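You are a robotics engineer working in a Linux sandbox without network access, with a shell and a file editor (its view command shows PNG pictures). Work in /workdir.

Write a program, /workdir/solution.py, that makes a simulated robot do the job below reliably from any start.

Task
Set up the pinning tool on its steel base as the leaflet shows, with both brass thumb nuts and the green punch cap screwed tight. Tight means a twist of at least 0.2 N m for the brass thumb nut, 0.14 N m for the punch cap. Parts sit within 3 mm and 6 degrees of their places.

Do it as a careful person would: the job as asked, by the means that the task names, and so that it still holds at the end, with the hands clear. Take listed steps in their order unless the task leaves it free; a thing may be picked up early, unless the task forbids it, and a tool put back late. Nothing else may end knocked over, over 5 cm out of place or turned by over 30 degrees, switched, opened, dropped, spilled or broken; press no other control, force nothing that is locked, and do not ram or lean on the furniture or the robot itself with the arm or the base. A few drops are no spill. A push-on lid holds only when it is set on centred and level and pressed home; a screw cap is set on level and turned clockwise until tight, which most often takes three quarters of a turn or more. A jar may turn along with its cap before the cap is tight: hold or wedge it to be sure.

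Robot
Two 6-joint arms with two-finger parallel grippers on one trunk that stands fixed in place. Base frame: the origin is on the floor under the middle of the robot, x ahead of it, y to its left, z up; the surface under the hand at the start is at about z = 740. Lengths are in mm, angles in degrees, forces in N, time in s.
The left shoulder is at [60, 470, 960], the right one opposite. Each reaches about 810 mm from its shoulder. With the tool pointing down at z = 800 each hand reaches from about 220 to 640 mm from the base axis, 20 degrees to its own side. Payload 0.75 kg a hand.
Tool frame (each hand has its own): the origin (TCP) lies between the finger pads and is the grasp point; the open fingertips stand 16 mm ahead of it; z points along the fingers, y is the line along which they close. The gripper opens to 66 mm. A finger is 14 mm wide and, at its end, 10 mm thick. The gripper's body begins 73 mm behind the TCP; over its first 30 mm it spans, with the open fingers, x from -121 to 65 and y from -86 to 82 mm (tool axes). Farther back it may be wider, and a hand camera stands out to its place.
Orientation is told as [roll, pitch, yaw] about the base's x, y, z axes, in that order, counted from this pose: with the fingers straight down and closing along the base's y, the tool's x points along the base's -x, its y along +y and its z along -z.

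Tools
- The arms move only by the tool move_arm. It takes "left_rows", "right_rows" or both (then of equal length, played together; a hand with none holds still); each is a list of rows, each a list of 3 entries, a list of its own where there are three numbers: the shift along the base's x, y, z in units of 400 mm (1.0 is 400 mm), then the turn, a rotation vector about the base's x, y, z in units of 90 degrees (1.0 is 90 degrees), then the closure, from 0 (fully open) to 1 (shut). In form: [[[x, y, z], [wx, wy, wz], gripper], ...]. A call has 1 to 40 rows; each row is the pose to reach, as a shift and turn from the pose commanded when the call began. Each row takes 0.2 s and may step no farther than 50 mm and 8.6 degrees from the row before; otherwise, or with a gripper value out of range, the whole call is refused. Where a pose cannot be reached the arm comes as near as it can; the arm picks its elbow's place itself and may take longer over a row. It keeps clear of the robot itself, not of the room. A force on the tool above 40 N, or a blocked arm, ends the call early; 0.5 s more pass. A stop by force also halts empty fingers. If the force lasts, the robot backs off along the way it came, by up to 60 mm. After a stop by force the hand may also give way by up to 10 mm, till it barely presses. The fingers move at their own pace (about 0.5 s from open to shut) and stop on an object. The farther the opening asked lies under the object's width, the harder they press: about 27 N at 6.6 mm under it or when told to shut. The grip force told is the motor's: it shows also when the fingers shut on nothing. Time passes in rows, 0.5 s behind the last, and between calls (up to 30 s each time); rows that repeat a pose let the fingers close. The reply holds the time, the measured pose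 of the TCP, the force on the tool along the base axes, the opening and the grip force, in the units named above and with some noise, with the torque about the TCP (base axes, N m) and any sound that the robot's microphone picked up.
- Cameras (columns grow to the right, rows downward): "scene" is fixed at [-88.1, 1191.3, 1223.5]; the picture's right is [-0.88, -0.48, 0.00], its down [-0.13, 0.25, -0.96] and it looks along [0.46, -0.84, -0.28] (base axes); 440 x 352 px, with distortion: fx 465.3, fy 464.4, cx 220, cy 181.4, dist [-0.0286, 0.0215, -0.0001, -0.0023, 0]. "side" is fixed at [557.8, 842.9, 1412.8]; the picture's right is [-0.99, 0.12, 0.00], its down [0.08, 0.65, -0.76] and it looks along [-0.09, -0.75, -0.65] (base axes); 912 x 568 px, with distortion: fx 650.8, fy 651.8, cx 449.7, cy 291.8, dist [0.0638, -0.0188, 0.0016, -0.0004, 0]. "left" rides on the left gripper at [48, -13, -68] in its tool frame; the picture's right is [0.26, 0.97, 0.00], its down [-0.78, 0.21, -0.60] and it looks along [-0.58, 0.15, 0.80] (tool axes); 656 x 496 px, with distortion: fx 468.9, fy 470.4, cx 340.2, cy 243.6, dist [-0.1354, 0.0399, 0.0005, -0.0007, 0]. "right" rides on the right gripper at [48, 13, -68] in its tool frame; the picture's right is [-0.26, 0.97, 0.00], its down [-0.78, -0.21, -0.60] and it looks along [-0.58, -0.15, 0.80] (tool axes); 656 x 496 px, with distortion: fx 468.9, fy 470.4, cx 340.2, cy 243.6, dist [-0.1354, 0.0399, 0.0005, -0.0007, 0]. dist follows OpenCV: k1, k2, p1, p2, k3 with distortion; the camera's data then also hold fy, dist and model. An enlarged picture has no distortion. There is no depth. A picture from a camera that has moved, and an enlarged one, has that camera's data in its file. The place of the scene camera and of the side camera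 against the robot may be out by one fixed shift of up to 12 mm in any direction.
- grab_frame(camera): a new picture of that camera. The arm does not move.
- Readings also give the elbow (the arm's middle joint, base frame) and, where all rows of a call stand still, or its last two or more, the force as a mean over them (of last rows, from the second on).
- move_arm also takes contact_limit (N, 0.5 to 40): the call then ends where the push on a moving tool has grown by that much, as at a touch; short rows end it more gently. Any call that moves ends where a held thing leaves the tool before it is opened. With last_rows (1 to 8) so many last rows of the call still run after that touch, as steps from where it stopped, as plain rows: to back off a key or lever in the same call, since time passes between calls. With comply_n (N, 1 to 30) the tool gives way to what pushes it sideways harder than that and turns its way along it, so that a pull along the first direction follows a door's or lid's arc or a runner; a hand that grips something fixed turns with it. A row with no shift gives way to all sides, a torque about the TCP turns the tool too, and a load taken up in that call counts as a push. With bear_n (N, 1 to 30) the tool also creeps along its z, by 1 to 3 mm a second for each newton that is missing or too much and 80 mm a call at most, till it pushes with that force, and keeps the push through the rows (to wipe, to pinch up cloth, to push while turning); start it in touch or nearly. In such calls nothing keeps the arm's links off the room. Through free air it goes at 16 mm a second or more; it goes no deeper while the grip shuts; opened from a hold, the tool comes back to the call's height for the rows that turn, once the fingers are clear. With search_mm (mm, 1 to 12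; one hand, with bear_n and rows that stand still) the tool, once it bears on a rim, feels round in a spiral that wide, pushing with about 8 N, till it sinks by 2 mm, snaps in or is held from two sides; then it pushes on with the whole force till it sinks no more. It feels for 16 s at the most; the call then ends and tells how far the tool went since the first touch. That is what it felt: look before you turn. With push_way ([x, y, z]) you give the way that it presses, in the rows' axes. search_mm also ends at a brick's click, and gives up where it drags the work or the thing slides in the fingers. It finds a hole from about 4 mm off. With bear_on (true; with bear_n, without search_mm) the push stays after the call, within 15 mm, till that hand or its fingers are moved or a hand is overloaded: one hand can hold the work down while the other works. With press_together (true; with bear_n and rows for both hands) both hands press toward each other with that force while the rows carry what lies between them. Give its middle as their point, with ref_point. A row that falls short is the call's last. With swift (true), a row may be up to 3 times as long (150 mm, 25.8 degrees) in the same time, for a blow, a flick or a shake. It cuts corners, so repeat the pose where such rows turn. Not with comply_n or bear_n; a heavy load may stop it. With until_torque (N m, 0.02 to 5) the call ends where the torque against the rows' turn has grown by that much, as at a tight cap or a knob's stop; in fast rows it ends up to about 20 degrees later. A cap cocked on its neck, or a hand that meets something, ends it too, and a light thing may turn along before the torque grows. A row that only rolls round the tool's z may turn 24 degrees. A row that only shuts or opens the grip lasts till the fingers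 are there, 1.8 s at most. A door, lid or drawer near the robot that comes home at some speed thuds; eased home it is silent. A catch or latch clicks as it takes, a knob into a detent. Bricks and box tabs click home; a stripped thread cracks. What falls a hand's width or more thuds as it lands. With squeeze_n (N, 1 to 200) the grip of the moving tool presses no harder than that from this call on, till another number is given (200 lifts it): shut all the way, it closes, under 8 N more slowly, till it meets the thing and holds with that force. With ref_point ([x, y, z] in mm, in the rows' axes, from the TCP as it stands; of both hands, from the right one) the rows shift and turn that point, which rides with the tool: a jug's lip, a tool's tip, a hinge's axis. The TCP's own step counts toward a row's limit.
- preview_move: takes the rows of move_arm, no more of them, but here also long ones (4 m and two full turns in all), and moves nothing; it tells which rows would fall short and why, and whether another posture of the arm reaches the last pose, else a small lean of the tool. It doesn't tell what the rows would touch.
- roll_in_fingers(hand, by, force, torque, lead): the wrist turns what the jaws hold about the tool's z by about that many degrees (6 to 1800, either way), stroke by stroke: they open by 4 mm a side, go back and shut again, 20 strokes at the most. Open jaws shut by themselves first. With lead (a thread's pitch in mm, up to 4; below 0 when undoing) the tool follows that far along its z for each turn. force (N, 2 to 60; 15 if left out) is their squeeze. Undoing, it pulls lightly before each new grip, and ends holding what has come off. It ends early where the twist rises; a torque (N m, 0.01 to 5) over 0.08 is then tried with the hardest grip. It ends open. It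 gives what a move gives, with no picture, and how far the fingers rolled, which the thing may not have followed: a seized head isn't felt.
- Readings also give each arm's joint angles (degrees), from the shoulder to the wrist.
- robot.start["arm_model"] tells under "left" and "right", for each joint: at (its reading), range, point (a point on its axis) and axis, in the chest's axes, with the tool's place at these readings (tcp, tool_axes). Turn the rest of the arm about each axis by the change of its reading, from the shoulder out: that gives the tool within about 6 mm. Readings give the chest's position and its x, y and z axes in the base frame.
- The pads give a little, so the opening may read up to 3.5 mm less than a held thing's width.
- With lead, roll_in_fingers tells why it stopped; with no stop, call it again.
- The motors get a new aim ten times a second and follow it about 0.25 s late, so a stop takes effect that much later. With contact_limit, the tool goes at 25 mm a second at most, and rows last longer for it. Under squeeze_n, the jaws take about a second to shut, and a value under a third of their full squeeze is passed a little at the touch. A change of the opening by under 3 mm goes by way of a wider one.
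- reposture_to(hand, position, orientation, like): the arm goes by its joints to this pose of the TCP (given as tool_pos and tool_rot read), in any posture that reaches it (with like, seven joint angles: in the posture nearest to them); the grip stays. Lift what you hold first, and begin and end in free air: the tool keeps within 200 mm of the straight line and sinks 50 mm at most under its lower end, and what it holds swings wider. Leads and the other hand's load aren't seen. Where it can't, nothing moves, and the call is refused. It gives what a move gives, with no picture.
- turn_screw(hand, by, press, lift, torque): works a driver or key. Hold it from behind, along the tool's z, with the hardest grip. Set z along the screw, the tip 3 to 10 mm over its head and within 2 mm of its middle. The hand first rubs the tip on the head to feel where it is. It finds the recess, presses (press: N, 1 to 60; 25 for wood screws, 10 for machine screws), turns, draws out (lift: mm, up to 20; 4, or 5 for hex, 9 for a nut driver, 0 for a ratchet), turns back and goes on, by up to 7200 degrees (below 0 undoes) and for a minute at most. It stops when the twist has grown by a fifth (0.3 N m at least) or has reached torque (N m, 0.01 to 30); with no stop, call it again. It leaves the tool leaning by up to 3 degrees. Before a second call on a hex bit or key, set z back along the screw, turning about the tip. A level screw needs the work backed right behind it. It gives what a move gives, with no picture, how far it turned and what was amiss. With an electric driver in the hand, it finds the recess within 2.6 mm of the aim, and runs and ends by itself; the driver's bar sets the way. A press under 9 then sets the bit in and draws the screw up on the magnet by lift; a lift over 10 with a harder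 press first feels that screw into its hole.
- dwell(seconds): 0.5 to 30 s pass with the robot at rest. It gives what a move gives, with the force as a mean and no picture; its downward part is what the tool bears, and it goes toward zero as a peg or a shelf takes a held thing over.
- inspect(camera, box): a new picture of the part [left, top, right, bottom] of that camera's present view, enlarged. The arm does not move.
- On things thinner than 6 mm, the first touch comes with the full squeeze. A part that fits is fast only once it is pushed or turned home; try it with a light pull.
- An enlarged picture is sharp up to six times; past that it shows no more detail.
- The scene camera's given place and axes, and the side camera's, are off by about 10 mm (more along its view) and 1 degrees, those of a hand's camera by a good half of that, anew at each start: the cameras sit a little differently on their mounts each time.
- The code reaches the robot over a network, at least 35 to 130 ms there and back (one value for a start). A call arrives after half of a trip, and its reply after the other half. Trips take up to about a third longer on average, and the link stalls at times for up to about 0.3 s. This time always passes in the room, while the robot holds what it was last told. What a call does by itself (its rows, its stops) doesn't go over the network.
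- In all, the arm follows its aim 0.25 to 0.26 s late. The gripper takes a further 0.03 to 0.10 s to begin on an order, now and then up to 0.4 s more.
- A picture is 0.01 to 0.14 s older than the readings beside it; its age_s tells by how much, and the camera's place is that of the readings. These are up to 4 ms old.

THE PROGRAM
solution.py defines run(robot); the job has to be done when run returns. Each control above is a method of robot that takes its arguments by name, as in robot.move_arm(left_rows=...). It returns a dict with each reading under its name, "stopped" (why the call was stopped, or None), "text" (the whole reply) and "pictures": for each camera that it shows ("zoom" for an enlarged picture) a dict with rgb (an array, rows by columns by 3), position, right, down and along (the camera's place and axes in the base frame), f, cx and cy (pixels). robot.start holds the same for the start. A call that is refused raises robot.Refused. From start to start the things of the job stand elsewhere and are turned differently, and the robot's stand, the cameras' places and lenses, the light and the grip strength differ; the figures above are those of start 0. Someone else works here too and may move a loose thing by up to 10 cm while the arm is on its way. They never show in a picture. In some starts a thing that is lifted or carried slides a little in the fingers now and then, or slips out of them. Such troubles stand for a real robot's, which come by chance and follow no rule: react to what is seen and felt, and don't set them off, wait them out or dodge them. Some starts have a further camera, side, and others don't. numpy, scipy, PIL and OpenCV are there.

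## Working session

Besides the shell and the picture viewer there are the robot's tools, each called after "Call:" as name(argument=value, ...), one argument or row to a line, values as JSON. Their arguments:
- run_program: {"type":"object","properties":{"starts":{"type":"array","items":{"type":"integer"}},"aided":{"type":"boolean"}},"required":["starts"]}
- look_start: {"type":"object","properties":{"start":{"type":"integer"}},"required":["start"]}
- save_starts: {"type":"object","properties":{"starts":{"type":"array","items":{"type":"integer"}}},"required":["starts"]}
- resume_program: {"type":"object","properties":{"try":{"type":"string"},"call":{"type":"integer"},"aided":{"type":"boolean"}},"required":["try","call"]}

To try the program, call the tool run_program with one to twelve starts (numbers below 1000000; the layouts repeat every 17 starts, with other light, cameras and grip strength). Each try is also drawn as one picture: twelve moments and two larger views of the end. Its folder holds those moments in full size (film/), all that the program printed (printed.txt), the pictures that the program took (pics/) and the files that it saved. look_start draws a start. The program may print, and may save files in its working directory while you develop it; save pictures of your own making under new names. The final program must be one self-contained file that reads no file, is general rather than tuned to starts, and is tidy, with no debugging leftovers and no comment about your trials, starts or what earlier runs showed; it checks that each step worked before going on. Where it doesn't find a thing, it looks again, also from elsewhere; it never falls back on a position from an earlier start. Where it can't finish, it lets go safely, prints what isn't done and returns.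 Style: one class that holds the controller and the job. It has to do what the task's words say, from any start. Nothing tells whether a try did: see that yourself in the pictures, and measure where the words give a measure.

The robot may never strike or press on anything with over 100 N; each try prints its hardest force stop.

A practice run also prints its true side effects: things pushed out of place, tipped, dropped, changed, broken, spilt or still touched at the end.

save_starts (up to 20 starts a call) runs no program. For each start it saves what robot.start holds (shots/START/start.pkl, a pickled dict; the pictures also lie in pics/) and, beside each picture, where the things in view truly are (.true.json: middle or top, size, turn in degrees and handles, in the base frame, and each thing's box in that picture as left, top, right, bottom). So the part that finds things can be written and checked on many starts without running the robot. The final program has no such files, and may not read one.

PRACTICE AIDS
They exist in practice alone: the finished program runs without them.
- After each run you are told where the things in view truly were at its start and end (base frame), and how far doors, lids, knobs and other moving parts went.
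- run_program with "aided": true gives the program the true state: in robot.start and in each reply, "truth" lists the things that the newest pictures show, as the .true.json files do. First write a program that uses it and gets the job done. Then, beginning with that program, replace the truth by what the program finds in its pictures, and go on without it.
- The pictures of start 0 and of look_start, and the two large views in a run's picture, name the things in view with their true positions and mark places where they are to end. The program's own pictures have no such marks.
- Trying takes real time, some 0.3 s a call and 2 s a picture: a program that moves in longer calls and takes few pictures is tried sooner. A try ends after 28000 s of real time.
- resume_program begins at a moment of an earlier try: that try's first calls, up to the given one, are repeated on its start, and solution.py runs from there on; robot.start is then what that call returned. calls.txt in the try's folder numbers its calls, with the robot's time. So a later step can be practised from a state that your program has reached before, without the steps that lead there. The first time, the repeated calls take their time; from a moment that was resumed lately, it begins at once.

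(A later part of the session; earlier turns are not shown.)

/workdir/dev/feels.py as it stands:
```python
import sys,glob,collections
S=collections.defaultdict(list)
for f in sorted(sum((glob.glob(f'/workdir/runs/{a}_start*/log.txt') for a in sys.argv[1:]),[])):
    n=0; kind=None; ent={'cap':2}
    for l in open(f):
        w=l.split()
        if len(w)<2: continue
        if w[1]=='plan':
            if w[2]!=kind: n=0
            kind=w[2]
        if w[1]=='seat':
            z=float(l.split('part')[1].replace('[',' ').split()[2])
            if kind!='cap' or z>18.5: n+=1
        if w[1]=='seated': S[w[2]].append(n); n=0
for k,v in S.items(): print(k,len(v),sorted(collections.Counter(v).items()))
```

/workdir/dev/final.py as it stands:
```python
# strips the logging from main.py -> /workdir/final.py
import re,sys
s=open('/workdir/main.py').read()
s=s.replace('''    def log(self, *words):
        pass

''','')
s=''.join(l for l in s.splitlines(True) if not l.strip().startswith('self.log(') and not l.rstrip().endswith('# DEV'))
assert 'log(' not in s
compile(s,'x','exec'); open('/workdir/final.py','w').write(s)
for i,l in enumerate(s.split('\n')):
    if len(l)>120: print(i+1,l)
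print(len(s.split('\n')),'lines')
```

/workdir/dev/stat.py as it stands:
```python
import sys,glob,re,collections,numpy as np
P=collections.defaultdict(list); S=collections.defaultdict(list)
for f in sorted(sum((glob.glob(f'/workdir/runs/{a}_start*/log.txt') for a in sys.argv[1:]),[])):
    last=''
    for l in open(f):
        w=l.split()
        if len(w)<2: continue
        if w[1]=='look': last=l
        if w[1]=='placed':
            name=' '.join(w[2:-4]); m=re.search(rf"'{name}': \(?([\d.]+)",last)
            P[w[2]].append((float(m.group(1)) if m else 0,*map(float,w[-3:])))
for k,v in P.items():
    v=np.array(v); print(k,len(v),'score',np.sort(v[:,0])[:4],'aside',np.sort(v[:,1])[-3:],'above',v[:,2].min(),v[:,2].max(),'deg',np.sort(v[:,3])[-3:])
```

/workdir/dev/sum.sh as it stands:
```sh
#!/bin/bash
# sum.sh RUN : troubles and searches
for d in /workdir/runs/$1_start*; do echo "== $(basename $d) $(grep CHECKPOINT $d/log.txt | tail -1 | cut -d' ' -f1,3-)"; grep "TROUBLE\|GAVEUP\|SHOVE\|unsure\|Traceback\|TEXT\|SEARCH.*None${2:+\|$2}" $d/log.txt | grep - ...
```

Call:
run_program(
  starts=[130,131,132,133,134,135,136,137,138,139,140,141],
  aided=true,
)

```text
start 130: the program ran to its end; ended at 1634 s after 784 calls; force stops 0; side effects: none; picture: runs/035_start130/film.png
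truly, at the start (base frame, mm): tool base middle [385.0, 136.0, 768.0], turned -78.0 degrees; nest block middle [413.0, -121.0, 746.0], turned -125.0 degrees; anvil bush middle [359.0, 293.0, 752.0], turned 13.0 degrees; strap clamp middle [357.0, -13.0, 744.0], turned 48.0 degrees; guide pillar middle [526.0, 368.0, 788.0], turned -90.0 degrees; die spring middle [293.0, 310.0, 760.0], turned 66.0 degrees; strap clamp middle [440.0, -2.0, 744.0], turned -150.0 degrees; guide pillar middle [526.0, 252.0, 788.0], turned -90.0 degrees; die spring middle [432.0, 416.0, 760.0], turned 37.0 degrees; top bar middle [568.0, -237.0, 752.0], turned 6.0 degrees; punch middle [277.0, 161.0, 746.0], turned -27.0 degrees; brass thumb nut middle [591.0, 398.0, 747.0], turned -161.0 degrees; brass thumb nut middle [659.0, -141.0, 747.0], turned 6.0 degrees; punch cap middle [428.0, 350.0, 757.0], turned 74.0 degrees; yellow plug middle [305.0, -309.0, 746.0], turned 0.0 degrees; blue plug middle [340.0, -321.0, 746.0], turned 0.0 degrees
truly, at the end (base frame, mm): tool base middle [384.0, 137.0, 768.0], turned -79.0 degrees; nest block middle [381.0, 137.0, 766.0], turned -79.0 degrees; anvil bush middle [397.0, 140.0, 772.0], turned 9.0 degrees; strap clamp middle [351.0, 188.0, 776.0], turned -80.0 degrees; guide pillar middle [394.0, 207.0, 788.0], turned -68.0 degrees; die spring middle [418.0, 73.0, 780.0], turned 65.0 degrees; strap clamp middle [373.0, 78.0, 776.0], turned -79.0 degrees; guide pillar middle [418.0, 73.0, 788.0], turned -79.0 degrees; die spring middle [393.0, 207.0, 780.0], turned 62.0 degrees; top bar middle [406.0, 140.0, 812.0], turned -80.0 degrees; punch middle [398.0, 138.0, 812.0], turned 121.0 degrees; brass thumb nut middle [352.0, 188.0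, 788.0], turned 130.0 degrees; brass thumb nut middle [373.0, 78.0, 788.0], turned -4.0 degrees; punch cap middle [398.0, 138.0, 832.0], turned 42.0 degrees; jack board middle [235.0, 735.0, 748.0], turned -98.0 degrees; red plug middle [375.0, -333.0, 746.0], turned 0.0 degrees

start 131: the program ran to its end; ended at 1726 s after 834 calls; force stops 0; side effects: none; picture: runs/035_start131/film.png
truly, at the start (base frame, mm): tool base middle [376.0, 272.0, 768.0], turned 169.0 degrees; nest block middle [302.0, 80.0, 746.0], turned 79.0 degrees; anvil bush middle [399.0, 513.0, 752.0], turned -140.0 degrees; strap clamp middle [405.0, -173.0, 744.0], turned 146.0 degrees; guide pillar middle [526.0, 418.0, 788.0], turned -90.0 degrees; die spring middle [446.0, 446.0, 760.0], turned -84.0 degrees; strap clamp middle [558.0, -137.0, 744.0], turned 10.0 degrees; guide pillar middle [526.0, 302.0, 788.0], turned -90.0 degrees; die spring middle [412.0, 45.0, 760.0], turned 100.0 degrees; top bar middle [504.0, -3.0, 752.0], turned 82.0 degrees; punch middle [424.0, 392.0, 746.0], turned 95.0 degrees; brass thumb nut middle [405.0, 103.0, 747.0], turned 55.0 degrees; brass thumb nut middle [413.0, -93.0, 747.0], turned 116.0 degrees; punch cap middle [372.0, 172.0, 757.0], turned 87.0 degrees; yellow plug middle [305.0, -259.0, 746.0], turned 0.0 degrees; blue plug middle [340.0, -271.0, 746.0], turned 0.0 degrees
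truly, at the end (base frame, mm): tool base middle [374.0, 276.0, 768.0], turned 170.0 degrees; nest block middle [375.0, 279.0, 766.0], turned 171.0 degrees; anvil bush middle [372.0, 262.0, 772.0], turned -165.0 degrees; strap clamp middle [323.0, 307.0, 776.0], turned -10.0 degrees; guide pillar middle [437.0, 242.0, 788.0], turned -157.0 degrees; die spring middle [437.0, 243.0, 780.0], turned -152.0 degrees; strap clamp middle [432.0, 288.0, 776.0], turned -9.0 degrees; guide pillar middle [303.0, 267.0, 788.0], turned -178.0 degrees; die spring middle [303.0, 267.0, 780.0], turned 78.0 degrees; top bar middle [369.0, 255.0, 812.0], turned 169.0 degrees; punch middle [371.0, 262.0, 812.0], turned -178.0 degrees; brass thumb nut middle [433.0, 289.0, 788.0], turned 12.0 degrees; brass thumb nut middle [322.0, 307.0, 788.0], turned -49.0 degrees; punch cap middle [371.0, 262.0, 832.0], turned 141.0 degrees; red plug middle [375.0, -283.0, 746.0], turned 0.0 degrees; blue plug middle [340.0, -271.0, 746.0], turned 0.0 degrees

start 132: the program ran to its end; ended at 1512 s after 731 calls; force stops 0; side effects: none; picture: runs/035_start132/film.png
truly, at the start (base frame, mm): tool base middle [406.0, 29.0, 768.0], turned -94.0 degrees; nest block middle [342.0, -271.0, 746.0], turned 147.0 degrees; anvil bush middle [548.0, -20.0, 752.0], turned -52.0 degrees; strap clamp middle [381.0, -123.0, 744.0], turned -112.0 degrees; guide pillar middle [526.0, 268.0, 788.0], turned -90.0 degrees; die spring middle [462.0, 174.0, 760.0], turned -9.0 degrees; strap clamp middle [622.0, -238.0, 744.0], turned -7.0 degrees; guide pillar middle [526.0, 152.0, 788.0], turned -90.0 degrees; die spring middle [554.0, 37.0, 760.0], turned 89.0 degrees; top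 bar middle [504.0, -184.0, 752.0], turned 101.0 degrees; punch middle [374.0, 259.0, 746.0], turned -170.0 degrees; brass thumb nut middle [303.0, 34.0, 747.0], turned 93.0 degrees; brass thumb nut middle [368.0, 188.0, 747.0], turned -155.0 degrees; punch cap middle [454.0, 260.0, 757.0], turned -33.0 degrees; leaflet middle [680.0, 48.0, 873.0], turned -89.0 degrees; yellow plug middle [305.0, -409.0, 746.0], turned 0.0 degrees
truly, at the end (base frame, mm): tool base middle [405.0, 29.0, 768.0], turned -94.0 degrees; nest block middle [402.0, 29.0, 766.0], turned -95.0 degrees; anvil bush middle [419.0, 28.0, 772.0], turned 162.0 degrees; strap clamp middle [379.0, -24.0, 776.0], turned -94.0 degrees; guide pillar middle [433.0, 95.0, 788.0], turned -61.0 degrees; die spring middle [432.0, 95.0, 780.0], turned 6.0 degrees; strap clamp middle [387.0, 86.0, 776.0], turned 86.0 degrees; guide pillar middle [420.0, -40.0, 788.0], turned -107.0 degrees; die spring middle [421.0, -41.0, 780.0], turned 102.0 degrees; top bar middle [426.0, 27.0, 812.0], turned -96.0 degrees; punch middle [419.0, 28.0, 812.0], turned 111.0 degrees; brass thumb nut middle [379.0, -25.0, 788.0], turned 93.0 degrees; brass thumb nut middle [387.0, 87.0, 788.0], turned 95.0 degrees; punch cap middle [419.0, 28.0, 832.0], turned -64.0 degrees; jack board middle [235.0, 635.0, 748.0], turned -98.0 degrees; blue plug middle [340.0, -421.0, 746.0], turned 0.0 degrees
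truly, parts that move: brown mailer right inner wall turns from 90 (shut) to 0 (open) degrees: 0 at the start, 0 to 0 on the way, 0 at the end

start 133: the program ran to its end; ended at 1351 s after 693 calls; force stops 0; side effects: none; picture: runs/035_start133/film.png
truly, at the start (base frame, mm): tool base middle [433.0, -40.0, 768.0], turned -100.0 degrees; nest block middle [584.0, -3.0, 746.0], turned -8.0 degrees; anvil bush middle [493.0, 101.0, 752.0], turned 145.0 degrees; strap clamp middle [335.0, -191.0, 744.0], turned -93.0 degrees; guide pillar middle [576.0, 268.0, 788.0], turned -90.0 degrees; die spring middle [430.0, 287.0, 760.0], turned 144.0 degrees; strap clamp middle [408.0, -228.0, 744.0], turned 109.0 degrees; guide pillar middle [576.0, 152.0, 788.0], turned -90.0 degrees; die spring middle [358.0, 97.0, 760.0], turned 21.0 degrees; top bar middle [583.0, -295.0, 752.0], turned 103.0 degrees; punch middle [378.0, 183.0, 746.0], turned 97.0 degrees; brass thumb nut middle [542.0, 71.0, 747.0], turned 9.0 degrees; brass thumb nut middle [596.0, -86.0, 747.0], turned -79.0 degrees; punch cap middle [477.0, 182.0, 757.0], turned 127.0 degrees; yellow plug middle [355.0, -409.0, 746.0], turned 0.0 degrees; blue plug middle [390.0, -421.0, 746.0], turned 0.0 degrees
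truly, at the end (base frame, mm): tool base middle [432.0, -41.0, 768.0], turned -100.0 degrees; nest block middle [429.0, -40.0, 766.0], turned -101.0 degrees; anvil bush middle [445.0, -44.0, 772.0], turned 136.0 degrees; strap clamp middle [421.0, 19.0, 776.0], turned -100.0 degrees; guide pillar middle [466.0, 22.0, 788.0], turned -103.0 degrees; die spring middle [440.0, -112.0, 780.0], turned 14.0 degrees; strap clamp middle [401.0, -92.0, 776.0], turned 79.0 degrees; guide pillar middle [440.0, -112.0, 788.0], turned -112.0 degrees; die spring middle [466.0, 22.0, 780.0], turned 55.0 degrees; top bar middle [453.0, -45.0, 812.0], turned -102.0 degrees; punch middle [445.0, -44.0, 812.0], turned -30.0 degrees; brass thumb nut middle [420.0, 18.0, 788.0], turned -68.0 degrees; brass thumb nut middle [400.0, -92.0, 788.0], turned -90.0 degrees; punch cap middle [445.0, -44.0, 832.0], turned 106.0 degrees; jack board middle [285.0, 635.0, 748.0], turned -98.0 degrees; yellow plug middle [355.0, -409.0, 746.0], turned 0.0 degrees
truly, parts that move: brown mailer right inner wall turns from 90 (shut) to 0 (open) degrees: 0 at the start, 0 to 0 on the way, 0 at the end

start 134: the program ran to its end; ended at 1580 s after 806 calls; force stops 0; side effects: none; picture: runs/035_start134/film.png
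truly, at the start (base frame, mm): tool base middle [327.0, 57.0, 768.0], turned 88.0 degrees; nest block middle [343.0, -189.0, 746.0], turned -148.0 degrees; anvil bush middle [619.0, 322.0, 752.0], turned -135.0 degrees; strap clamp middle [500.0, -2.0, 744.0], turned 157.0 degrees; guide pillar middle [526.0, 268.0, 788.0], turned -90.0 degrees; die spring middle [370.0, 308.0, 760.0], turned -127.0 degrees; strap clamp middle [489.0, -99.0, 744.0], turned -152.0 degrees; guide pillar middle [526.0, 152.0, 788.0], turned -90.0 degrees; die spring middle [586.0, 238.0, 760.0], turned 96.0 degrees; top bar middle [549.0, -293.0, 752.0], turned -2.0 degrees; punch middle [555.0, 68.0, 746.0], turned 96.0 degrees; brass thumb nut middle [446.0, 63.0, 747.0], turned -145.0 degrees; brass thumb nut middle [391.0, 198.0, 747.0], turned -100.0 degrees; punch cap middle [444.0, 219.0, 757.0], turned 11.0 degrees; brown mailer right inner wall middle [255.0, 756.0, 741.0], turned to 0.0 degrees (shut 90.0, open 0.0); brown mailer right wall top middle [255.0, 790.0, 741.0], turned to 0.0 degrees (shut 90.0, open 0.0)
truly, at the end (base frame, mm): tool base middle [326.0, 57.0, 768.0], turned 87.0 degrees; nest block middle [329.0, 57.0, 766.0], turned 87.0 degrees; anvil bush middle [312.0, 58.0, 772.0], turned 177.0 degrees; strap clamp middle [351.0, 112.0, 776.0], turned 87.0 degrees; guide pillar middle [300.0, -10.0, 788.0], turned -81.0 degrees; die spring middle [300.0, -10.0, 780.0], turned 97.0 degrees; strap clamp middle [345.0, 0.0, 776.0], turned -92.0 degrees; guide pillar middle [308.0, 125.0, 788.0], turned -83.0 degrees; die spring middle [308.0, 126.0, 780.0], turned 77.0 degrees; top bar middle [304.0, 57.0, 812.0], turned 86.0 degrees; punch middle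 [312.0, 56.0, 812.0], turned -62.0 degrees; brass thumb nut middle [345.0, 0.0, 788.0], turned 161.0 degrees; brass thumb nut middle [350.0, 112.0, 788.0], turned 139.0 degrees; punch cap middle [312.0, 56.0, 832.0], turned 54.0 degrees; blue plug middle [340.0, -421.0, 746.0], turned 0.0 degrees; red plug middle [375.0, -433.0, 746.0], turned 0.0 degrees
truly, parts that move: brown mailer right inner wall turns from 90 (shut) to 0 (open) degrees: 0 at the start, 0 to 0 on the way, 0 at the end; brown mailer right wall top turns from 90 (shut) to 0 (open) degrees: 0 at the start, 0 to 0 on the way, 0 at the end

start 135: the program ran to its end; ended at 1500 s after 762 calls; force stops 0; side effects: none; picture: runs/035_start135/film.png
truly, at the start (base frame, mm): tool base middle [379.0, 28.0, 768.0], turned -83.0 degrees; nest block middle [329.0, -197.0, 746.0], turned 84.0 degrees; anvil bush middle [526.0, 444.0, 752.0], turned 58.0 degrees; strap clamp middle [476.0, 161.0, 744.0], turned -110.0 degrees; guide pillar middle [526.0, 368.0, 788.0], turned -90.0 degrees; die spring middle [389.0, 175.0, 760.0], turned -35.0 degrees; strap clamp middle [397.0, -127.0, 744.0], turned -119.0 degrees; guide pillar middle [526.0, 252.0, 788.0], turned -90.0 degrees; die spring middle [547.0, 116.0, 760.0], turned 18.0 degrees; top bar middle [280.0, 37.0, 752.0], turned 95.0 degrees; punch middle [557.0, 179.0, 746.0], turned -16.0 degrees; brass thumb nut middle [441.0, 397.0, 747.0], turned -49.0 degrees; brass thumb nut middle [491.0, 47.0, 747.0], turned 20.0 degrees; punch cap middle [324.0, 320.0, 757.0], turned 142.0 degrees; white plug middle [412.0, -309.0, 746.0], turned -180.0 degrees; green plug middle [445.0, -321.0, 746.0], turned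 0.0 degrees
truly, at the end (base frame, mm): tool base middle [377.0, 28.0, 768.0], turned -84.0 degrees; nest block middle [374.0, 28.0, 766.0], turned -84.0 degrees; anvil bush middle [391.0, 29.0, 772.0], turned 34.0 degrees; strap clamp middle [348.0, 81.0, 776.0], turned -83.0 degrees; guide pillar middle [406.0, -38.0, 788.0], turned -129.0 degrees; die spring middle [392.0, 97.0, 780.0], turned 1.0 degrees; strap clamp middle [361.0, -30.0, 776.0], turned -84.0 degrees; guide pillar middle [392.0, 97.0, 788.0], turned -73.0 degrees; die spring middle [406.0, -38.0, 780.0], turned 40.0 degrees; top bar middle [399.0, 29.0, 812.0], turned -84.0 degrees; punch middle [391.0, 28.0, 812.0], turned -54.0 degrees; brass thumb nut middle [349.0, 81.0, 788.0], turned -139.0 degrees; brass thumb nut middle [361.0, -30.0, 788.0], turned -19.0 degrees; punch cap middle [391.0, 28.0, 832.0], turned 106.0 degrees; red plug middle [375.0, -333.0, 746.0], turned 0.0 degrees; blue plug middle [340.0, -321.0, 746.0], turned 0.0 degrees

start 136: the program ran to its end; ended at 1543 s after 713 calls; force stops 0; side effects: none; picture: runs/035_start136/film.png
truly, at the start (base frame, mm): tool base middle [476.0, 100.0, 768.0], turned -90.0 degrees; nest block middle [460.0, -108.0, 746.0], turned -151.0 degrees; anvil bush middle [400.0, 46.0, 752.0], turned 151.0 degrees; strap clamp middle [554.0, -101.0, 744.0], turned 108.0 degrees; guide pillar middle [626.0, 368.0, 788.0], turned -90.0 degrees; die spring middle [725.0, 444.0, 760.0], turned 57.0 degrees; strap clamp middle [393.0, -20.0, 744.0], turned -4.0 degrees; guide pillar middle [626.0, 252.0, 788.0], turned -90.0 degrees; die spring middle [449.0, 222.0, 760.0], turned 41.0 degrees; top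 bar middle [628.0, -72.0, 752.0], turned -92.0 degrees; punch middle [608.0, 67.0, 746.0], turned 46.0 degrees; brass thumb nut middle [718.0, 356.0, 747.0], turned -101.0 degrees; brass thumb nut middle [398.0, 235.0, 747.0], turned 66.0 degrees; punch cap middle [456.0, 315.0, 757.0], turned 75.0 degrees; jack board middle [335.0, 735.0, 748.0], turned -98.0 degrees; brown mailer right inner wall middle [355.0, 856.0, 741.0], turned to 0.0 degrees (shut 90.0, open 0.0)
truly, at the end (base frame, mm): tool base middle [473.0, 101.0, 768.0], turned -90.0 degrees; nest block middle [470.0, 101.0, 766.0], turned -90.0 degrees; anvil bush middle [487.0, 102.0, 772.0], turned 82.0 degrees; strap clamp middle [451.0, 45.0, 776.0], turned 91.0 degrees; guide pillar middle [497.0, 169.0, 788.0], turned -79.0 degrees; die spring middle [494.0, 33.0, 780.0], turned 46.0 degrees; strap clamp middle [451.0, 157.0, 776.0], turned -92.0 degrees; guide pillar middle [494.0, 33.0, 788.0], turned -103.0 degrees; die spring middle [497.0, 169.0, 780.0], turned 162.0 degrees; top bar middle [495.0, 101.0, 812.0], turned -92.0 degrees; punch middle [488.0, 101.0, 812.0], turned 75.0 degrees; brass thumb nut middle [451.0, 45.0, 788.0], turned -179.0 degrees; brass thumb nut middle [452.0, 157.0, 788.0], turned -31.0 degrees; punch cap middle [487.0, 101.0, 832.0], turned 64.0 degrees; jack board middle [335.0, 735.0, 748.0], turned -98.0 degrees; yellow plug middle [405.0, -309.0, 746.0], turned 0.0 degrees
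truly, parts that move: brown mailer right inner wall turns from 90 (shut) to 0 (open) degrees: 0 at the start, 0 to 0 on the way, 0 at the end

start 137: the program ran to its end; ended at 1487 s after 711 calls; force stops 0; side effects: none; picture: runs/035_start137/film.png
truly, at the start (base frame, mm): tool base middle [455.0, 145.0, 768.0], turned -62.0 degrees; nest block middle [423.0, -67.0, 746.0], turned 103.0 degrees; anvil bush middle [615.0, 342.0, 752.0], turned -175.0 degrees; strap clamp middle [317.0, 182.0, 744.0], turned 86.0 degrees; guide pillar middle [576.0, 418.0, 788.0], turned -90.0 degrees; die spring middle [590.0, 233.0, 760.0], turned -83.0 degrees; strap clamp middle [450.0, -186.0, 744.0], turned -51.0 degrees; guide pillar middle [576.0, 302.0, 788.0], turned -90.0 degrees; die spring middle [479.0, 421.0, 760.0], turned -175.0 degrees; top bar middle [568.0, -119.0, 752.0], turned -90.0 degrees; punch middle [466.0, 296.0, 746.0], turned -58.0 degrees; brass thumb nut middle [386.0, 368.0, 747.0], turned -149.0 degrees; brass thumb nut middle [496.0, -24.0, 747.0], turned -168.0 degrees; punch cap middle [320.0, 386.0, 757.0], turned -96.0 degrees; yellow plug middle [355.0, -259.0, 746.0], turned 0.0 degrees; blue plug middle [390.0, -271.0, 746.0], turned 0.0 degrees
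truly, at the end (base frame, mm): tool base middle [451.0, 149.0, 768.0], turned -64.0 degrees; nest block middle [448.0, 148.0, 766.0], turned -64.0 degrees; anvil bush middle [463.0, 155.0, 772.0], turned 164.0 degrees; strap clamp middle [406.0, 189.0, 776.0], turned 116.0 degrees; guide pillar middle [499.0, 98.0, 788.0], turned -122.0 degrees; die spring middle [499.0, 98.0, 780.0], turned -72.0 degrees; strap clamp middle [456.0, 89.0, 776.0], turned 116.0 degrees; guide pillar middle [440.0, 221.0, 788.0], turned -53.0 degrees; die spring middle [440.0, 221.0, 780.0], turned 122.0 degrees; top bar middle [469.0, 160.0, 812.0], turned -65.0 degrees; punch middle [462.0, 156.0, 812.0], turned 164.0 degrees; brass thumb nut middle [406.0, 190.0, 788.0], turned 98.0 degrees; brass thumb nut middle [455.0, 89.0, 788.0], turned 164.0 degrees; punch cap middle [462.0, 157.0, 832.0], turned -112.0 degrees; blue plug middle [390.0, -271.0, 746.0], turned 0.0 degrees; red plug middle [425.0, -283.0, 746.0], turned 0.0 degrees

start 138: the program ran to its end; ended at 1421 s after 704 calls; force stops 0; side effects: none; picture: runs/035_start138/film.png
truly, at the start (base frame, mm): tool base middle [426.0, 0.0, 768.0], turned -90.0 degrees; nest block middle [355.0, -210.0, 746.0], turned 99.0 degrees; anvil bush middle [342.0, -13.0, 752.0], turned -1.0 degrees; strap clamp middle [371.0, -322.0, 744.0], turned 94.0 degrees; guide pillar middle [576.0, 268.0, 788.0], turned -90.0 degrees; die spring middle [349.0, 269.0, 760.0], turned 87.0 degrees; strap clamp middle [486.0, -341.0, 744.0], turned 81.0 degrees; guide pillar middle [576.0, 152.0, 788.0], turned -90.0 degrees; die spring middle [506.0, 201.0, 760.0], turned 165.0 degrees; top bar middle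 [495.0, -199.0, 752.0], turned 94.0 degrees; punch middle [329.0, 88.0, 746.0], turned -71.0 degrees; brass thumb nut middle [596.0, 49.0, 747.0], turned -119.0 degrees; brass thumb nut middle [397.0, 264.0, 747.0], turned 164.0 degrees; punch cap middle [522.0, -43.0, 757.0], turned 44.0 degrees; white plug middle [462.0, -409.0, 746.0], turned -180.0 degrees; blue plug middle [390.0, -421.0, 746.0], turned 0.0 degrees
truly, at the end (base frame, mm): tool base middle [424.0, 1.0, 768.0], turned -91.0 degrees; nest block middle [421.0, 1.0, 766.0], turned -91.0 degrees; anvil bush middle [438.0, 0.0, 772.0], turned -15.0 degrees; strap clamp middle [401.0, -55.0, 776.0], turned 89.0 degrees; guide pillar middle [448.0, 69.0, 788.0], turned -81.0 degrees; die spring middle [448.0, 69.0, 780.0], turned 146.0 degrees; strap clamp middle [403.0, 57.0, 776.0], turned 89.0 degrees; guide pillar middle [444.0, -67.0, 788.0], turned -126.0 degrees; die spring middle [444.0, -67.0, 780.0], turned 148.0 degrees; top bar middle [446.0, 2.0, 812.0], turned -92.0 degrees; punch middle [438.0, 2.0, 812.0], turned -22.0 degrees; brass thumb nut middle [401.0, -55.0, 788.0], turned -141.0 degrees; brass thumb nut middle [403.0, 57.0, 788.0], turned -123.0 degrees; punch cap middle [438.0, 2.0, 832.0], turned 78.0 degrees; yellow plug middle [355.0, -409.0, 746.0], turned 0.0 degrees; blue plug middle [390.0, -421.0, 746.0], turned 0.0 degrees
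truly, parts that move: brown mailer right inner wall turns from 90 (shut) to 0 (open) degrees: 0 at the start, 0 to 0 on the way, 0 at the end; brown mailer right back ear turns from 90 (shut) to 0 (open) degrees: 0 at the start, 0 to 0 on the way, 0 at the end; brown mailer right outer wall turns from 90 (shut) to 0 (open) degrees: -0 at the start, -0 to -0 on the way, -0 at the end

start 139: the program ran to its end; ended at 1585 s after 735 calls; force stops 0; side effects: none; picture: runs/035_start139/film.png
truly, at the start (base frame, mm): tool base middle [412.0, 84.0, 768.0], turned 176.0 degrees; nest block middle [313.0, -189.0, 746.0], turned 111.0 degrees; anvil bush middle [438.0, 431.0, 752.0], turned -71.0 degrees; strap clamp middle [282.0, -7.0, 744.0], turned -93.0 degrees; guide pillar middle [476.0, 368.0, 788.0], turned -90.0 degrees; die spring middle [411.0, 279.0, 760.0], turned -170.0 degrees; strap clamp middle [434.0, -81.0, 744.0], turned -135.0 degrees; guide pillar middle [476.0, 252.0, 788.0], turned -90.0 degrees; die spring middle [276.0, 128.0, 760.0], turned -156.0 degrees; top bar middle [467.0, -193.0, 752.0], turned 16.0 degrees; punch middle [319.0, 357.0, 746.0], turned -1.0 degrees; brass thumb nut middle [282.0, 267.0, 747.0], turned -79.0 degrees; brass thumb nut middle [339.0, 208.0, 747.0], turned -178.0 degrees; punch cap middle [631.0, 401.0, 757.0], turned 64.0 degrees; white plug middle [362.0, -309.0, 746.0], turned -180.0 degrees; green plug middle [395.0, -321.0, 746.0], turned 0.0 degrees
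truly, at the end (base frame, mm): tool base middle [410.0, 87.0, 768.0], turned 177.0 degrees; nest block middle [410.0, 90.0, 766.0], turned 177.0 degrees; anvil bush middle [409.0, 73.0, 772.0], turned -104.0 degrees; strap clamp middle [467.0, 106.0, 776.0], turned 176.0 degrees; guide pillar middle [477.0, 60.0, 788.0], turned -150.0 degrees; die spring middle [476.0, 60.0, 780.0], turned 173.0 degrees; strap clamp middle [355.0, 112.0, 776.0], turned 177.0 degrees; guide pillar middle [341.0, 70.0, 788.0], turned -174.0 degrees; die spring middle [341.0, 70.0, 780.0], turned 111.0 degrees; top bar middle [409.0, 65.0, 812.0], turned 175.0 degrees; punch middle [410.0, 73.0, 812.0], turned -48.0 degrees; brass thumb nut middle [355.0, 112.0, 788.0], turned -143.0 degrees; brass thumb nut middle [467.0, 106.0, 788.0], turned 173.0 degrees; punch cap middle [410.0, 73.0, 832.0], turned -58.0 degrees; red plug middle [325.0, -333.0, 746.0], turned 0.0 degrees; yellow plug middle [255.0, -309.0, 746.0], turned 0.0 degrees
truly, parts that move: brown mailer right inner wall turns from 90 (shut) to 0 (open) degrees: 0 at the start, 0 to 0 on the way, 0 at the end

start 140: the program ran to its end; ended at 1624 s after 792 calls; force stops 0; side effects: none; picture: runs/035_start140/film.png
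truly, at the start (base frame, mm): tool base middle [361.0, 10.0, 768.0], turned 170.0 degrees; nest block middle [333.0, -172.0, 746.0], turned -60.0 degrees; anvil bush middle [346.0, 326.0, 752.0], turned -137.0 degrees; strap clamp middle [611.0, -182.0, 744.0], turned -71.0 degrees; guide pillar middle [526.0, 368.0, 788.0], turned -90.0 degrees; die spring middle [562.0, 258.0, 760.0], turned 161.0 degrees; strap clamp middle [508.0, -118.0, 744.0], turned -12.0 degrees; guide pillar middle [526.0, 252.0, 788.0], turned -90.0 degrees; die spring middle [411.0, 427.0, 760.0], turned -89.0 degrees; top bar middle [515.0, 60.0, 752.0], turned -74.0 degrees; punch middle [397.0, 175.0, 746.0], turned 29.0 degrees; brass thumb nut middle [508.0, 178.0, 747.0], turned 0.0 degrees; brass thumb nut middle [293.0, 196.0, 747.0], turned 36.0 degrees; punch cap middle [713.0, 358.0, 757.0], turned -77.0 degrees; yellow plug middle [305.0, -309.0, 746.0], turned 0.0 degrees; leaflet middle [694.0, 102.0, 873.0], turned -89.0 degrees
truly, at the end (base frame, mm): tool base middle [360.0, 13.0, 768.0], turned 170.0 degrees; nest block middle [361.0, 16.0, 766.0], turned 170.0 degrees; anvil bush middle [358.0, -1.0, 772.0], turned 153.0 degrees; strap clamp middle [309.0, 44.0, 776.0], turned -9.0 degrees; guide pillar middle [422.0, -21.0, 788.0], turned -135.0 degrees; die spring middle [289.0, 4.0, 780.0], turned 30.0 degrees; strap clamp middle [419.0, 25.0, 776.0], turned -10.0 degrees; guide pillar middle [289.0, 4.0, 788.0], turned -180.0 degrees; die spring middle [422.0, -21.0, 780.0], turned -140.0 degrees; top bar middle [355.0, -8.0, 812.0], turned 169.0 degrees; punch middle [356.0, -1.0, 812.0], turned 107.0 degrees; brass thumb nut middle [309.0, 45.0, 788.0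], turned 12.0 degrees; brass thumb nut middle [419.0, 25.0, 788.0], turned 21.0 degrees; punch cap middle [356.0, 0.0, 832.0], turned -92.0 degrees; red plug middle [375.0, -333.0, 746.0], turned 0.0 degrees; blue plug middle [340.0, -321.0, 746.0], turned 0.0 degrees

start 141: the program ran to its end; ended at 1743 s after 970 calls; force stops 0; side effects: none; picture: runs/035_start141/film.png
truly, at the start (base frame, mm): tool base middle [427.0, 36.0, 768.0], turned -101.0 degrees; nest block middle [565.0, 26.0, 746.0], turned -144.0 degrees; anvil bush middle [483.0, 354.0, 752.0], turned 57.0 degrees; strap clamp middle [473.0, -106.0, 744.0], turned -38.0 degrees; guide pillar middle [576.0, 418.0, 788.0], turned -90.0 degrees; die spring middle [509.0, 239.0, 760.0], turned 73.0 degrees; strap clamp middle [330.0, 145.0, 744.0], turned 95.0 degrees; guide pillar middle [576.0, 302.0, 788.0], turned -90.0 degrees; die spring middle [443.0, 496.0, 760.0], turned 116.0 degrees; top bar middle [621.0, -167.0, 752.0], turned -158.0 degrees; punch middle [376.0, 212.0, 746.0], turned 160.0 degrees; brass thumb nut middle [330.0, 300.0, 747.0], turned 120.0 degrees; brass thumb nut middle [433.0, 236.0, 747.0], turned -5.0 degrees; punch cap middle [388.0, 355.0, 757.0], turned -176.0 degrees; yellow plug middle [355.0, -259.0, 746.0], turned 0.0 degrees; blue plug middle [390.0, -271.0, 746.0], turned 0.0 degrees
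truly, at the end (base frame, mm): tool base middle [425.0, 36.0, 768.0], turned -101.0 degrees; nest block middle [422.0, 36.0, 766.0], turned -101.0 degrees; anvil bush middle [439.0, 33.0, 772.0], turned 17.0 degrees; strap clamp middle [393.0, -14.0, 776.0], turned 79.0 degrees; guide pillar middle [432.0, -35.0, 788.0], turned -135.0 degrees; die spring middle [461.0, 98.0, 780.0], turned 105.0 degrees; strap clamp middle [415.0, 95.0, 776.0], turned 78.0 degrees; guide pillar middle [461.0, 98.0, 788.0], turned -90.0 degrees; die spring middle [433.0, -35.0, 780.0], turned -27.0 degrees; top bar middle [447.0, 31.0, 812.0], turned -103.0 degrees; punch middle [439.0, 32.0, 812.0], turned 103.0 degrees; brass thumb nut middle [414.0, 95.0, 788.0], turned 44.0 degrees; brass thumb nut middle [392.0, -15.0, 788.0], turned -98.0 degrees; punch cap middle [439.0, 33.0, 832.0], turned -167.0 degrees; blue plug middle [390.0, -271.0, 746.0], turned 0.0 degrees; yellow plug middle [355.0, -259.0, 746.0], turned 0.0 degrees
```

```bash
cd /workdir; cp final.py solution.py; dev/sum.sh 035; python3 dev/feels.py 035; python3 dev/stat.py 035; for d in runs/035_start*; do echo "$d: $(cat $d/printed.txt | tail -2)"; done | cut -c1-200
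```

```text
== 035_start130 784 end t 1634.20 cpu 264.05 MB 355
== 035_start131 834 end t 1726.10 cpu 229.48 MB 344
723 unsure punch False 0.00 0.00 0.00
== 035_start132 731 end t 1511.80 cpu 246.23 MB 288
59 TROUBLE the bush is not where it was 
== 035_start133 693 end t 1351.20 cpu 148.93 MB 297
== 035_start134 806 end t 1580.50 cpu 218.83 MB 290
415 TROUBLE the spring 1 is not where it was 
706 TROUBLE the cap does not go in 
== 035_start135 762 end t 1499.50 cpu 174.55 MB 291
== 035_start136 713 end t 1542.60 cpu 217.46 MB 297
125 TROUBLE the bush is not where it was 
== 035_start137 711 end t 1487.20 cpu 241.74 MB 417
== 035_start138 704 end t 1420.70 cpu 166.89 MB 300
== 035_start139 735 end t 1585.30 cpu 227.34 MB 341
== 035_start140 792 end t 1624.20 cpu 280.69 MB 349
== 035_start141 970 end t 1742.70 cpu 233.82 MB 294
469 TROUBLE the spring 1 is not where it was 
705 TROUBLE the cap does not go in 
859 TROUBLE the cap does not go in 
nest 12 [(1, 12)]
bush 12 [(1, 12)]
clamp 24 [(1, 22), (2, 2)]
nut 24 [(1, 23), (2, 1)]
pillar 24 [(1, 23), (3, 1)]
spring 24 [(1, 24)]
bar 12 [(1, 12)]
punch 12 [(1, 12)]
cap 12 [(1, 6), (2, 2), (3, 1), (5, 1), (9, 1), (17, 1)]
nest 12 score [0.81 0.83 0.85 0.86] aside [0.51 0.52 0.63] above -0.98 -0.33 deg [0.37 0.45 0.49]
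bush 12 score [0.83 0.86 0.88 0.88] aside [0.35 0.35 0.39] above -0.41 0.22 deg [0.59 0.64 0.69]
clamp 24 score [0.81 0.85 0.86 0.87] aside [0.81 0.86 1.02] above -1.0 -0.09 deg [1.64 1.79 1.95]
nut 48 score [0.69 0.71 0.71 0.72] aside [0.44 0.46 0.51] above -0.92 7.62 deg [0.83 0.91 1.02]
pillar 24 score [0.68 0.73 0.77 0.77] aside [0.43 0.51 0.53] above -1.29 0.36 deg [0.33 0.35 0.37]
spring 24 score [0.65 0.66 0.7  0.73] aside [1.06 1.24 1.49] above -0.89 0.47 deg [2.36 2.93 3.41]
bar 12 score [0.7  0.72 0.75 0.76] aside [1.13 1.44 1.96] above -1.52 -0.15 deg [0.85 0.86 0.95]
punch 12 score [0.77 0.82 0.82 0.84] aside [0.29 0.3  0.94] above -1.58 0.72 deg [1.12 1.18 4.72]
cap 24 score [0.66 0.71 0.71 0.74] aside [1.05 1.16 1.19] above 0.82 6.76 deg [1.46 1.52 1.71]
runs/035_start130: 
runs/035_start131: 
runs/035_start132: 
runs/035_start133: 
runs/035_start134: 
runs/035_start135: 
runs/035_start136: 
runs/035_start137: 
runs/035_start138: 
runs/035_start139: 
runs/035_start140: 
runs/035_start141: 
```

```bash
cd /workdir; cat dev/harness.py | head -120; sed -n 1,40p dev/off.py
```

```text
import fcntl,resource,sys,pickle,time,traceback,os
os.environ.setdefault('OMP_NUM_THREADS','1')
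sys.path[:0]=['/workdir','/workdir/dev']
from main import *
import main
Trouble=RuntimeError
cv2.setNumThreads(1)
np.set_printoptions(precision=2,suppress=True,linewidth=220)
NAME={'tool base':'base','nest block':'nest','anvil bush':'bush','strap clamp':'clamp','brass thumb nut':'nut','guide pillar':'pillar','die spring':'spring','top bar':'bar','punch':'punch','punch cap':'cap','leaflet':'leaflet'}
class Rec:
    def __init__(s,robot,n=0): s._r=robot; s.start=robot.start; s.Refused=robot.Refused; s.n=n; s.L=[]; s.f=open('log.txt','w',buffering=1); s.truth=[]; s.t=0; s.L.append({**{k:v for k,v in robot.start.items() if k!='pictures'},'name':'start','n':n,'pics':{c:{k:v for k,v in p.items() if k!='rgb'} for c,p in robot.start.get('pictures',{}).items()}})
    def flush(s):
        with open('log.pkl','ab') as f: pickle.dump(s.L,f)
        s.L=[]
    def __getattr__(s,name):
        def call(**kw):
            rep=getattr(s._r,name)(**kw); s.n+=1; s.t=rep.get('t',s.t)
            d={k:v for k,v in rep.items() if k!='pictures'}; d['pics']={c:{k:v for k,v in p.items() if k!='rgb'} for c,p in rep.get('pictures',{}).items()}
            d.update(name=name,n=s.n,kw=kw); s.L.append(d)
            if rep.get('truth'): s.truth=rep['truth']
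            txt=rep.get('text','')
            extra=[l for l in txt.split('\n') if l and not l.startswith(('t:','left_','right_','chest','truth','stops so far')) and 'joints allow' not in l]
            if name!='grab_frame' and extra: s.f.write(f'{s.n} TEXT {extra}\n')
            return rep
        return call
def fmt(w):
    if isinstance(w,(float,np.floating)): return f'{w:.2f}'
    return str(w).replace('np.float64','').replace('\n',' ')
def snapshot(job):
    forms=[t.form for t in job.things]
    for t in job.things: t.form=None
    r=pickle.dumps((job.arms,job.things,job.table,job.covariance.astype(np.float32)))
    for t,f in zip(job.things,forms): t.form=f
    return r
class Dev(PinningToolJob):
    def do_step(s,step):
        super().do_step(step); s.truth([step.kind,'base']); s.checkpoint(step.kind+str(step.place[0]))
    def candidates(s,*a):
        with open(f'/tmp/lock{os.getpid()%2}','w') as f:
            fcntl.flock(f,fcntl.LOCK_EX); return super().candidates(*a)
    def survey(s):
        super().survey(); s.truth(); s.checkpoint('survey')
    def recover(s):
        s.truth(); s.checkpoint('recover'); super().recover()
    def debug_stroke(s,hand,k): pass
    def log(s,*w): s.robot.f.write(f'{s.robot.n} '+' '.join(fmt(x) for x in w)+'\n')
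    def play(s,hand,commands,*a,**k):
        r=super().play(hand,commands,*a,**k); arm=s.arms[hand]
        s.robot.L[-1]['ctl']=dict(hand=hand,command=commands[-1].copy(),q=arm.q.copy(),aim=arm.aim.copy(),bias=arm.bias.copy(),off=arm.offset+arm.wander,held=arm.held and arm.held.name)
        return r
    def absorb(s,view,doubts=None):
        r=super().absorb(view,doubts)
        if doubts is not None and s.robot.L: s.robot.L[-1]['state']=snapshot(s); s.robot.L[-1]['view']={k:v for k,v in vars(view).items() if k not in('rgb','field','colours')}
        return r
    def truth(s,kinds=None):
        s.log('TRUTH',[(NAME[t['name']],t['centre'],t['yaw'],t['tilt'],t['foot_top_z']) for t in s.robot.truth if t['name'] in NAME and (not kinds or NAME[t['name']] in kinds)])
    def checkpoint(s,tag):
        s.log('CHECKPOINT',tag,'t',s.robot.t,'cpu',time.process_time(),'MB',resource.getrusage(0).ru_maxrss//1000)
        d={k:v for k,v in vars(s).items() if k not in('robot','views','troubles')}
        if s.views and not os.path.exists('views.pkl'): pickle.dump(s.views,open('views.pkl','wb'))
        pickle.dump(d,open(f'ck_{s.robot.n}.pkl','wb')); s.robot.flush()
    @classmethod
    def resume(cls,robot,run,n):
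        s=cls.__new__(cls); vars(s).update(pickle.load(open(f'/workdir/runs/{run}/ck_{n}.pkl','rb'))); s.robot=Rec(robot,n); vars(s).setdefault('guesses',[]); vars(s).setdefault('clutter',np.zeros(GROUND[0].shape)); s.troubles=(RuntimeError,ValueError,robot.Refused)
        s.views=pickle.load(open(f'/workdir/runs/{run}/views.pkl','rb'))
        for h,a in s.arms.items():
            for k,v in dict(synced=True,angles=robot.start[h+'_joint angles'],force=np.zeros(3),mishaps=[]).items(): vars(a).setdefault(k,v)
        for t in s.things:
            t.form=SHAPES[t.kind]
            if isinstance(t.placed,Record): t.placed=[x for x in STEPS if x.kind==t.kind and x.place[0]==t.placed.place[0]][0]
            for k,v in dict(last=None,doubted=False,lost=False,score=0).items(): vars(t).setdefault(k,v)
        return s
def guarded(job,f):
    try: f()
    except Exception: tb=traceback.format_exc(); job.log(tb); print(tb[-600:])
    job.checkpoint('end')

class Chaos(Dev):
    """drops every part once on its way"""
    def __init__(s,robot,kinds=None,screw=False):
        super().__init__(robot); s.dropped=set(); s.kinds=kinds; s.screw=screw
        s.rng=np.random.default_rng(int(abs(robot.start['left_tool_pos'][0]*1000+robot.start['right_tool_pos'][1]*77))+int(time.time())//3600)
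    def travel(s,hand,T,opening=None):
        t=s.arms[hand].held
        if t and t.name not in s.dropped and (s.kinds is None or t.kind in s.kinds):
            s.dropped.add(t.name); s.frac=s.rng.uniform(0,.35) if s.rng.random()<.65 else s.rng.uniform(.35,.9); s.log('CHAOS',t.name,s.frac)
        try: super().travel(hand,T,opening)
        finally: s.frac=None
    frac=None
    shove=True
    def insert(s,thing,step,option):
        if s.shove and thing.name in s.dropped:
            s.shove=False
            if s.rng.random()<.4:
                b=s.of('base')[0]; a=s.rng.uniform(0,6.28); b.pose=pose(s.rng.uniform(25,80)*np.array([np.cos(a),np.sin(a),0]))@b.pose@spin(Z,s.rng.uniform(-15,15)); s.log('SHOVE',b.pose[:3,3])
        return super().insert(thing,step,option)
    def play(s,hand,commands,*a,**k):
        if s.frac is None or not s.arms[hand].held: return super().play(hand,commands,*a,**k)
        n=min(int(s.frac*len(commands)),34); s.frac=None; real=s.robot._r
        class Fake:
            def move_arm(_,**kw):
                rows=kw[hand+'_rows'][:n+4]; rows=[[r[0],r[1],r[2] if i<n else max(0,1-(s.arms[hand].width+14)/66)] for i,r in enumerate(rows)]
                rep=dict(real.move_arm(**{hand+'_rows':rows})); rep['stopped']=rep['stopped'] or 'fake drop'; return rep
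        s.robot._r=Fake()
        try: return super().play(hand,commands,*a,**k)
        finally: s.robot._r=real
    def tighten(s,thing,step):
        return super().tighten(thing,step) if s.screw else 'left'
    def check_clamp(s,hand,nut):
        if s.screw: super().check_clamp(hand,nut)
    def persist(s,action,*a):
        try: return super().persist(action,*a)
        except Trouble as t:
            s.log('GAVEUP',t); print('GAVEUP',t)
            if action.__name__!='do_step' or a[0].kind in('nest','pillar','bar') or any(x.held for x in s.arms.values()): raise
    def search(s,thing):
        super().search(thing); s.log('SEARCH',thing.name,None if thing.pose is None else (middle_of(thing.form,thing.pose).round(),thing.pose[:3,2].round(2))); s.truth([thing.kind]); s.checkpoint('search')

class Chaos2(Chaos):
    """each part meets one trouble: a drop, a failed insertion, a slide, or being unseen"""
import sys,glob,pickle,json,time; sys.path[:0]=['/workdir','/workdir/dev']
from main import *
import main
from vis0 import grid
np.set_printoptions(precision=2,suppress=True,linewidth=200)
NAME={'tool base':'base','nest block':'nest','anvil bush':'bush','strap clamp':'clamp','brass thumb nut':'nut','guide pillar':'pillar','die spring':'spring','top bar':'bar','punch':'punch','punch cap':'cap','leaflet':'leaflet'}
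def readlog(run):
    L=[]; f=open(run+'/log.pkl','rb')
    while True:
        try: L+=pickle.load(f)
        except EOFError: return L
def load(run,cls=PinningToolJob):
    L=readlog(run); fs=sorted(f for f in glob.glob(run+'/pics/*.png') if '/000_' not in f)
    job=cls(Record(start={**L[0],'pictures':L[0]['pics']})); V=[]; k=0; truth={}
    for d in L:
        for t in d.get('truth',[]):
            if t['name'] in NAME: truth[(NAME[t['name']],tuple(t['centre']))]=t
        if d is L[0]: continue
        for h in HANDS:
            if h+'_width' in d: job.arms[h].width=d[h+'_width']
        for c,p in d['pics'].items():
            rgb=cv2.imread(fs[k])[...,::-1].copy(); v=job.make_view(c,dict(p,rgb=rgb)); v.rgb=rgb; v.file=fs[k]; V.append(v); k+=1
    return job,V,[(k[0],t) for k,t in truth.items()]
def true_pose(kind,t):
    c=t['centre']
    if kind=='punch': return pose([c[0],c[1],740])@spin(Z,t['yaw']-90)@RESTS['punch'][0]
    return pose([c[0],c[1],t['foot_top_z'][0]])@spin(Z,t['yaw'])
def draw(job,v,items=None,scale=1,gamma=.8):
    im=cv2.resize((255*(v.rgb[...,::-1]/255.)**gamma).astype(np.uint8),None,fx=scale,fy=scale,interpolation=cv2.INTER_CUBIC if scale>1 else cv2.INTER_AREA); cam=job.camera(v)[0]
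    if items is None: items=[(t.form,(inv(job.arms[v.hand].mount) if t.holder else inv(cam))@t.pose,job.cover(v,[t]),(255,0,255)) for t in job.known() if t.holder in(None,v.hand)]
    for form,C,cov,col in items:
        for u in trace(v,form,C,cov).pixels: cv2.circle(im,tuple(np.round(((u+.5)*scale-.5)*8).astype(int).tolist()),5,col,-1,cv2.LINE_AA,3)
    return im
```

```bash
cd /workdir; sed -n 15,148p src/f_move.py
```

```text
    def note(self, reply):
        for hand, arm in self.arms.items():
            arm.q, arm.width = inverse(hand, self.tool_reading(reply, hand)), reply[hand + "_width"]
            arm.angles, arm.force = reply[hand + "_joint angles"], np.array(reply[hand + "_ft_force"])
        return reply

    def holding_command(self, hand, q, force=0):
        """The joint commands at which the arm rests at these readings and bears down with this force."""
        return q + self.arms[hand].bias + (SAG - force) * self.point_rates(hand, q, 0 * Z)[0][2] / STIFFNESS

    def play(self, hand, commands, **options):
        """Sends joint commands as rows, in as many calls as they need; ends at a stop."""
        arm, tools = self.arms[hand], [forward(hand, q) for q in commands]
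        done = 0
        while done < len(commands):
            origin, rows = forward(hand, arm.command), []
            for T in tools[done:done + 40]:
                turn = unrot(T[:3, :3] @ origin[:3, :3].T) / (90 * DEG)
                if norm(turn) > 1.7:
                    break
                rows.append([((T[:3, 3] - origin[:3, 3]) / 400).tolist(), turn.tolist(), float(arm.closure)])
            done += len(rows)
            reply = self.note(self.robot.move_arm(**{hand + "_rows": rows}, **options))
            arm.command = commands[done - 1]
            if "out of reach" in reply["text"]:
                reply["stopped"] = "a pose is out of reach"
            if reply["stopped"]:
                self.log("stopped", reply["stopped"])
                arm.command, arm.aim, arm.synced = self.holding_command(hand, arm.q), arm.q, False
                break
        return reply

    def glide(self, hand, a, b, pace):
        """Joint commands from a to b, easing in and out, with rows of at most pace mm."""
        b = np.clip(b, -JOINT_STOP, JOINT_STOP)
        tools = [forward(hand, q) for q in np.linspace(a, b, 7)]
        steps = np.array([untwist(inv(T) @ U) for T, U in zip(tools, tools[1:])])
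        rows = 6 * max(norm(steps[:, :3]).max() / pace, norm(steps[:, 3:]).max() / (7.5 * DEG))
        count = int(rows) + (3 if rows > 1.5 else 1)
        shares = np.minimum(np.minimum(np.arange(count) + 1, count - np.arange(count)), 2)
        return list(a + np.outer(np.cumsum(shares) / shares.sum(), b - a))

    def drive(self, hand, aims, pace=35, force=0, **options):
        """Moves through joint readings, leading each joint by its sag and by the dead band of its friction."""
        arm = self.arms[hand]
        commands, here = [arm.command], arm.q
        for aim in np.clip(aims, -JOINT_STOP, JOINT_STOP):
            moving = np.abs(aim - here) > 0.01 * DEG
            lead = np.sign(aim - here) * SLACK
            command = np.where(moving, self.holding_command(hand, aim, force) + lead, commands[-1])
            commands += self.glide(hand, commands[-1], command, pace)
            here = aim
        arm.aim, arm.parked = here, False
        reply = self.play(hand, commands[1:], **options)
        if reply["stopped"] and not options:
            raise RuntimeError(f"the {hand} arm was stopped: {reply['stopped']}")
        return reply

    def learn(self, hand, gain=0.3):
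        """After a move through free air, takes part of what the joints fell short into the next commands."""
        arm = self.arms[hand]
        short = norm(forward(hand, arm.aim)[:3, 3] - forward(hand, arm.q)[:3, 3])
        if short > 5 and norm(arm.force * [1, 1, arm.force[2] > 0]) > 12:
            self.bear(hand, 0)
            raise RuntimeError(f"the {hand} hand has met something")
        arm.bias = np.clip(arm.bias + gain * (arm.aim - arm.q), -3 * DEG, 3 * DEG)

    def bear(self, hand, force):
        """Stays where the tool is and bears down with this force."""
        arm = self.arms[hand]
        return self.play(hand, self.glide(hand, arm.command, self.holding_command(hand, arm.q, force), 6))

    def set_fingers(self, hand, opening, rows=3):
        """Opens or shuts the fingers, with the arm leaning neither way."""
        arm = self.arms[hand]
        arm.closure = np.clip(1 - opening / OPEN, 0, 1)
        command = np.r_[self.holding_command(hand, arm.q)[:3], arm.command[3:]]
        self.play(hand, self.glide(hand, arm.command, command, 20) + [command] * (rows - 1))
        return arm.width

    def slide(self, hand, T, pace=15):
        """Moves the tool on a straight line to a pose nearby; all joints first take up their slack."""
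        start, q = self.tool(hand), self.arms[hand].q
        shift, turn = T[:3, 3] - start[:3, 3], unrot(start[:3, :3].T @ T[:3, :3])
        count = int(norm(shift) / 25) + 1
        aims = [self.joints_for(hand, pose(shift * k / count) @ start @ pose(turn=turn * k / count))
                for k in range(1, count + 1)]
        self.drive(hand, [q + np.clip(aims[0] - q, -0.02 * DEG, 0.02 * DEG), *aims], pace)

    def steer(self, hand, T, tolerance, point=(0, 0, 0), tries=4):
        """Brings a point of the tool to where it is at the pose T; wrist joints that are nearly right stay still."""
        arm, point = self.arms[hand], np.array([point], float)
        for attempt in range(tries + 1):
            aim = self.joints_for(hand, T)
            still = np.abs(aim - arm.q) < np.radians([0, 0, 0, 1, 1, 0.6])
            error = norm(apply(T, point) - apply(self.tool(hand), point))[0]
            if attempt == tries or (error < tolerance and still[3:].all()):
                break
            aim[3:] = np.where(still[3:], arm.q[3:], aim[3:])
            for _ in range(2):
                rates, now = self.point_rates(hand, aim, point)
                aim[:3] += np.linalg.solve(rates[:, :3], apply(T, point)[0] - now)
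            self.drive(hand, [aim], 12)
            self.learn(hand)
        self.log("steer", attempt, error)
        return error

    def point_rates(self, hand, q, point):
        """How a point of the tool moves with each joint, and where it is."""
        arm = self.arms[hand]
        tool, points, axes = chain(hand, q + arm.offset + arm.wander)
        place = apply(tool, np.reshape(point, (1, 3)))[0]
        return np.cross(axes, place - points).T, place

    def align(self, hand, T, point, tolerance=0.7, tries=4):
        """Trims the sideways place of a point of the tool with the waist and the wrist's pitch alone."""
        arm, goal = self.arms[hand], apply(T, np.array([point], float))[0]
        for attempt in range(tries + 1):
            rates, now = self.point_rates(hand, arm.q, point)
            error = (goal - now)[:2]
            self.log("  align", attempt, error, now[2] - goal[2])
            if attempt == tries or norm(error) < tolerance + 0.1 * attempt:
                break
            rates = rates[:2, [0, 4]]
            change = np.linalg.lstsq(rates, error, rcond=None)[0]
            aim = arm.q.copy()
            aim[[0, 4]] += np.clip(change, -2 * DEG, 2 * DEG) * (np.abs(change) * norm(rates.T) > 0.6 * tolerance)
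            self.drive(hand, [aim], 12)
            self.learn(hand, 0.4)
        return norm(error)

    # ------------------------------------------------------------ keeping clear

    @contextmanager
```

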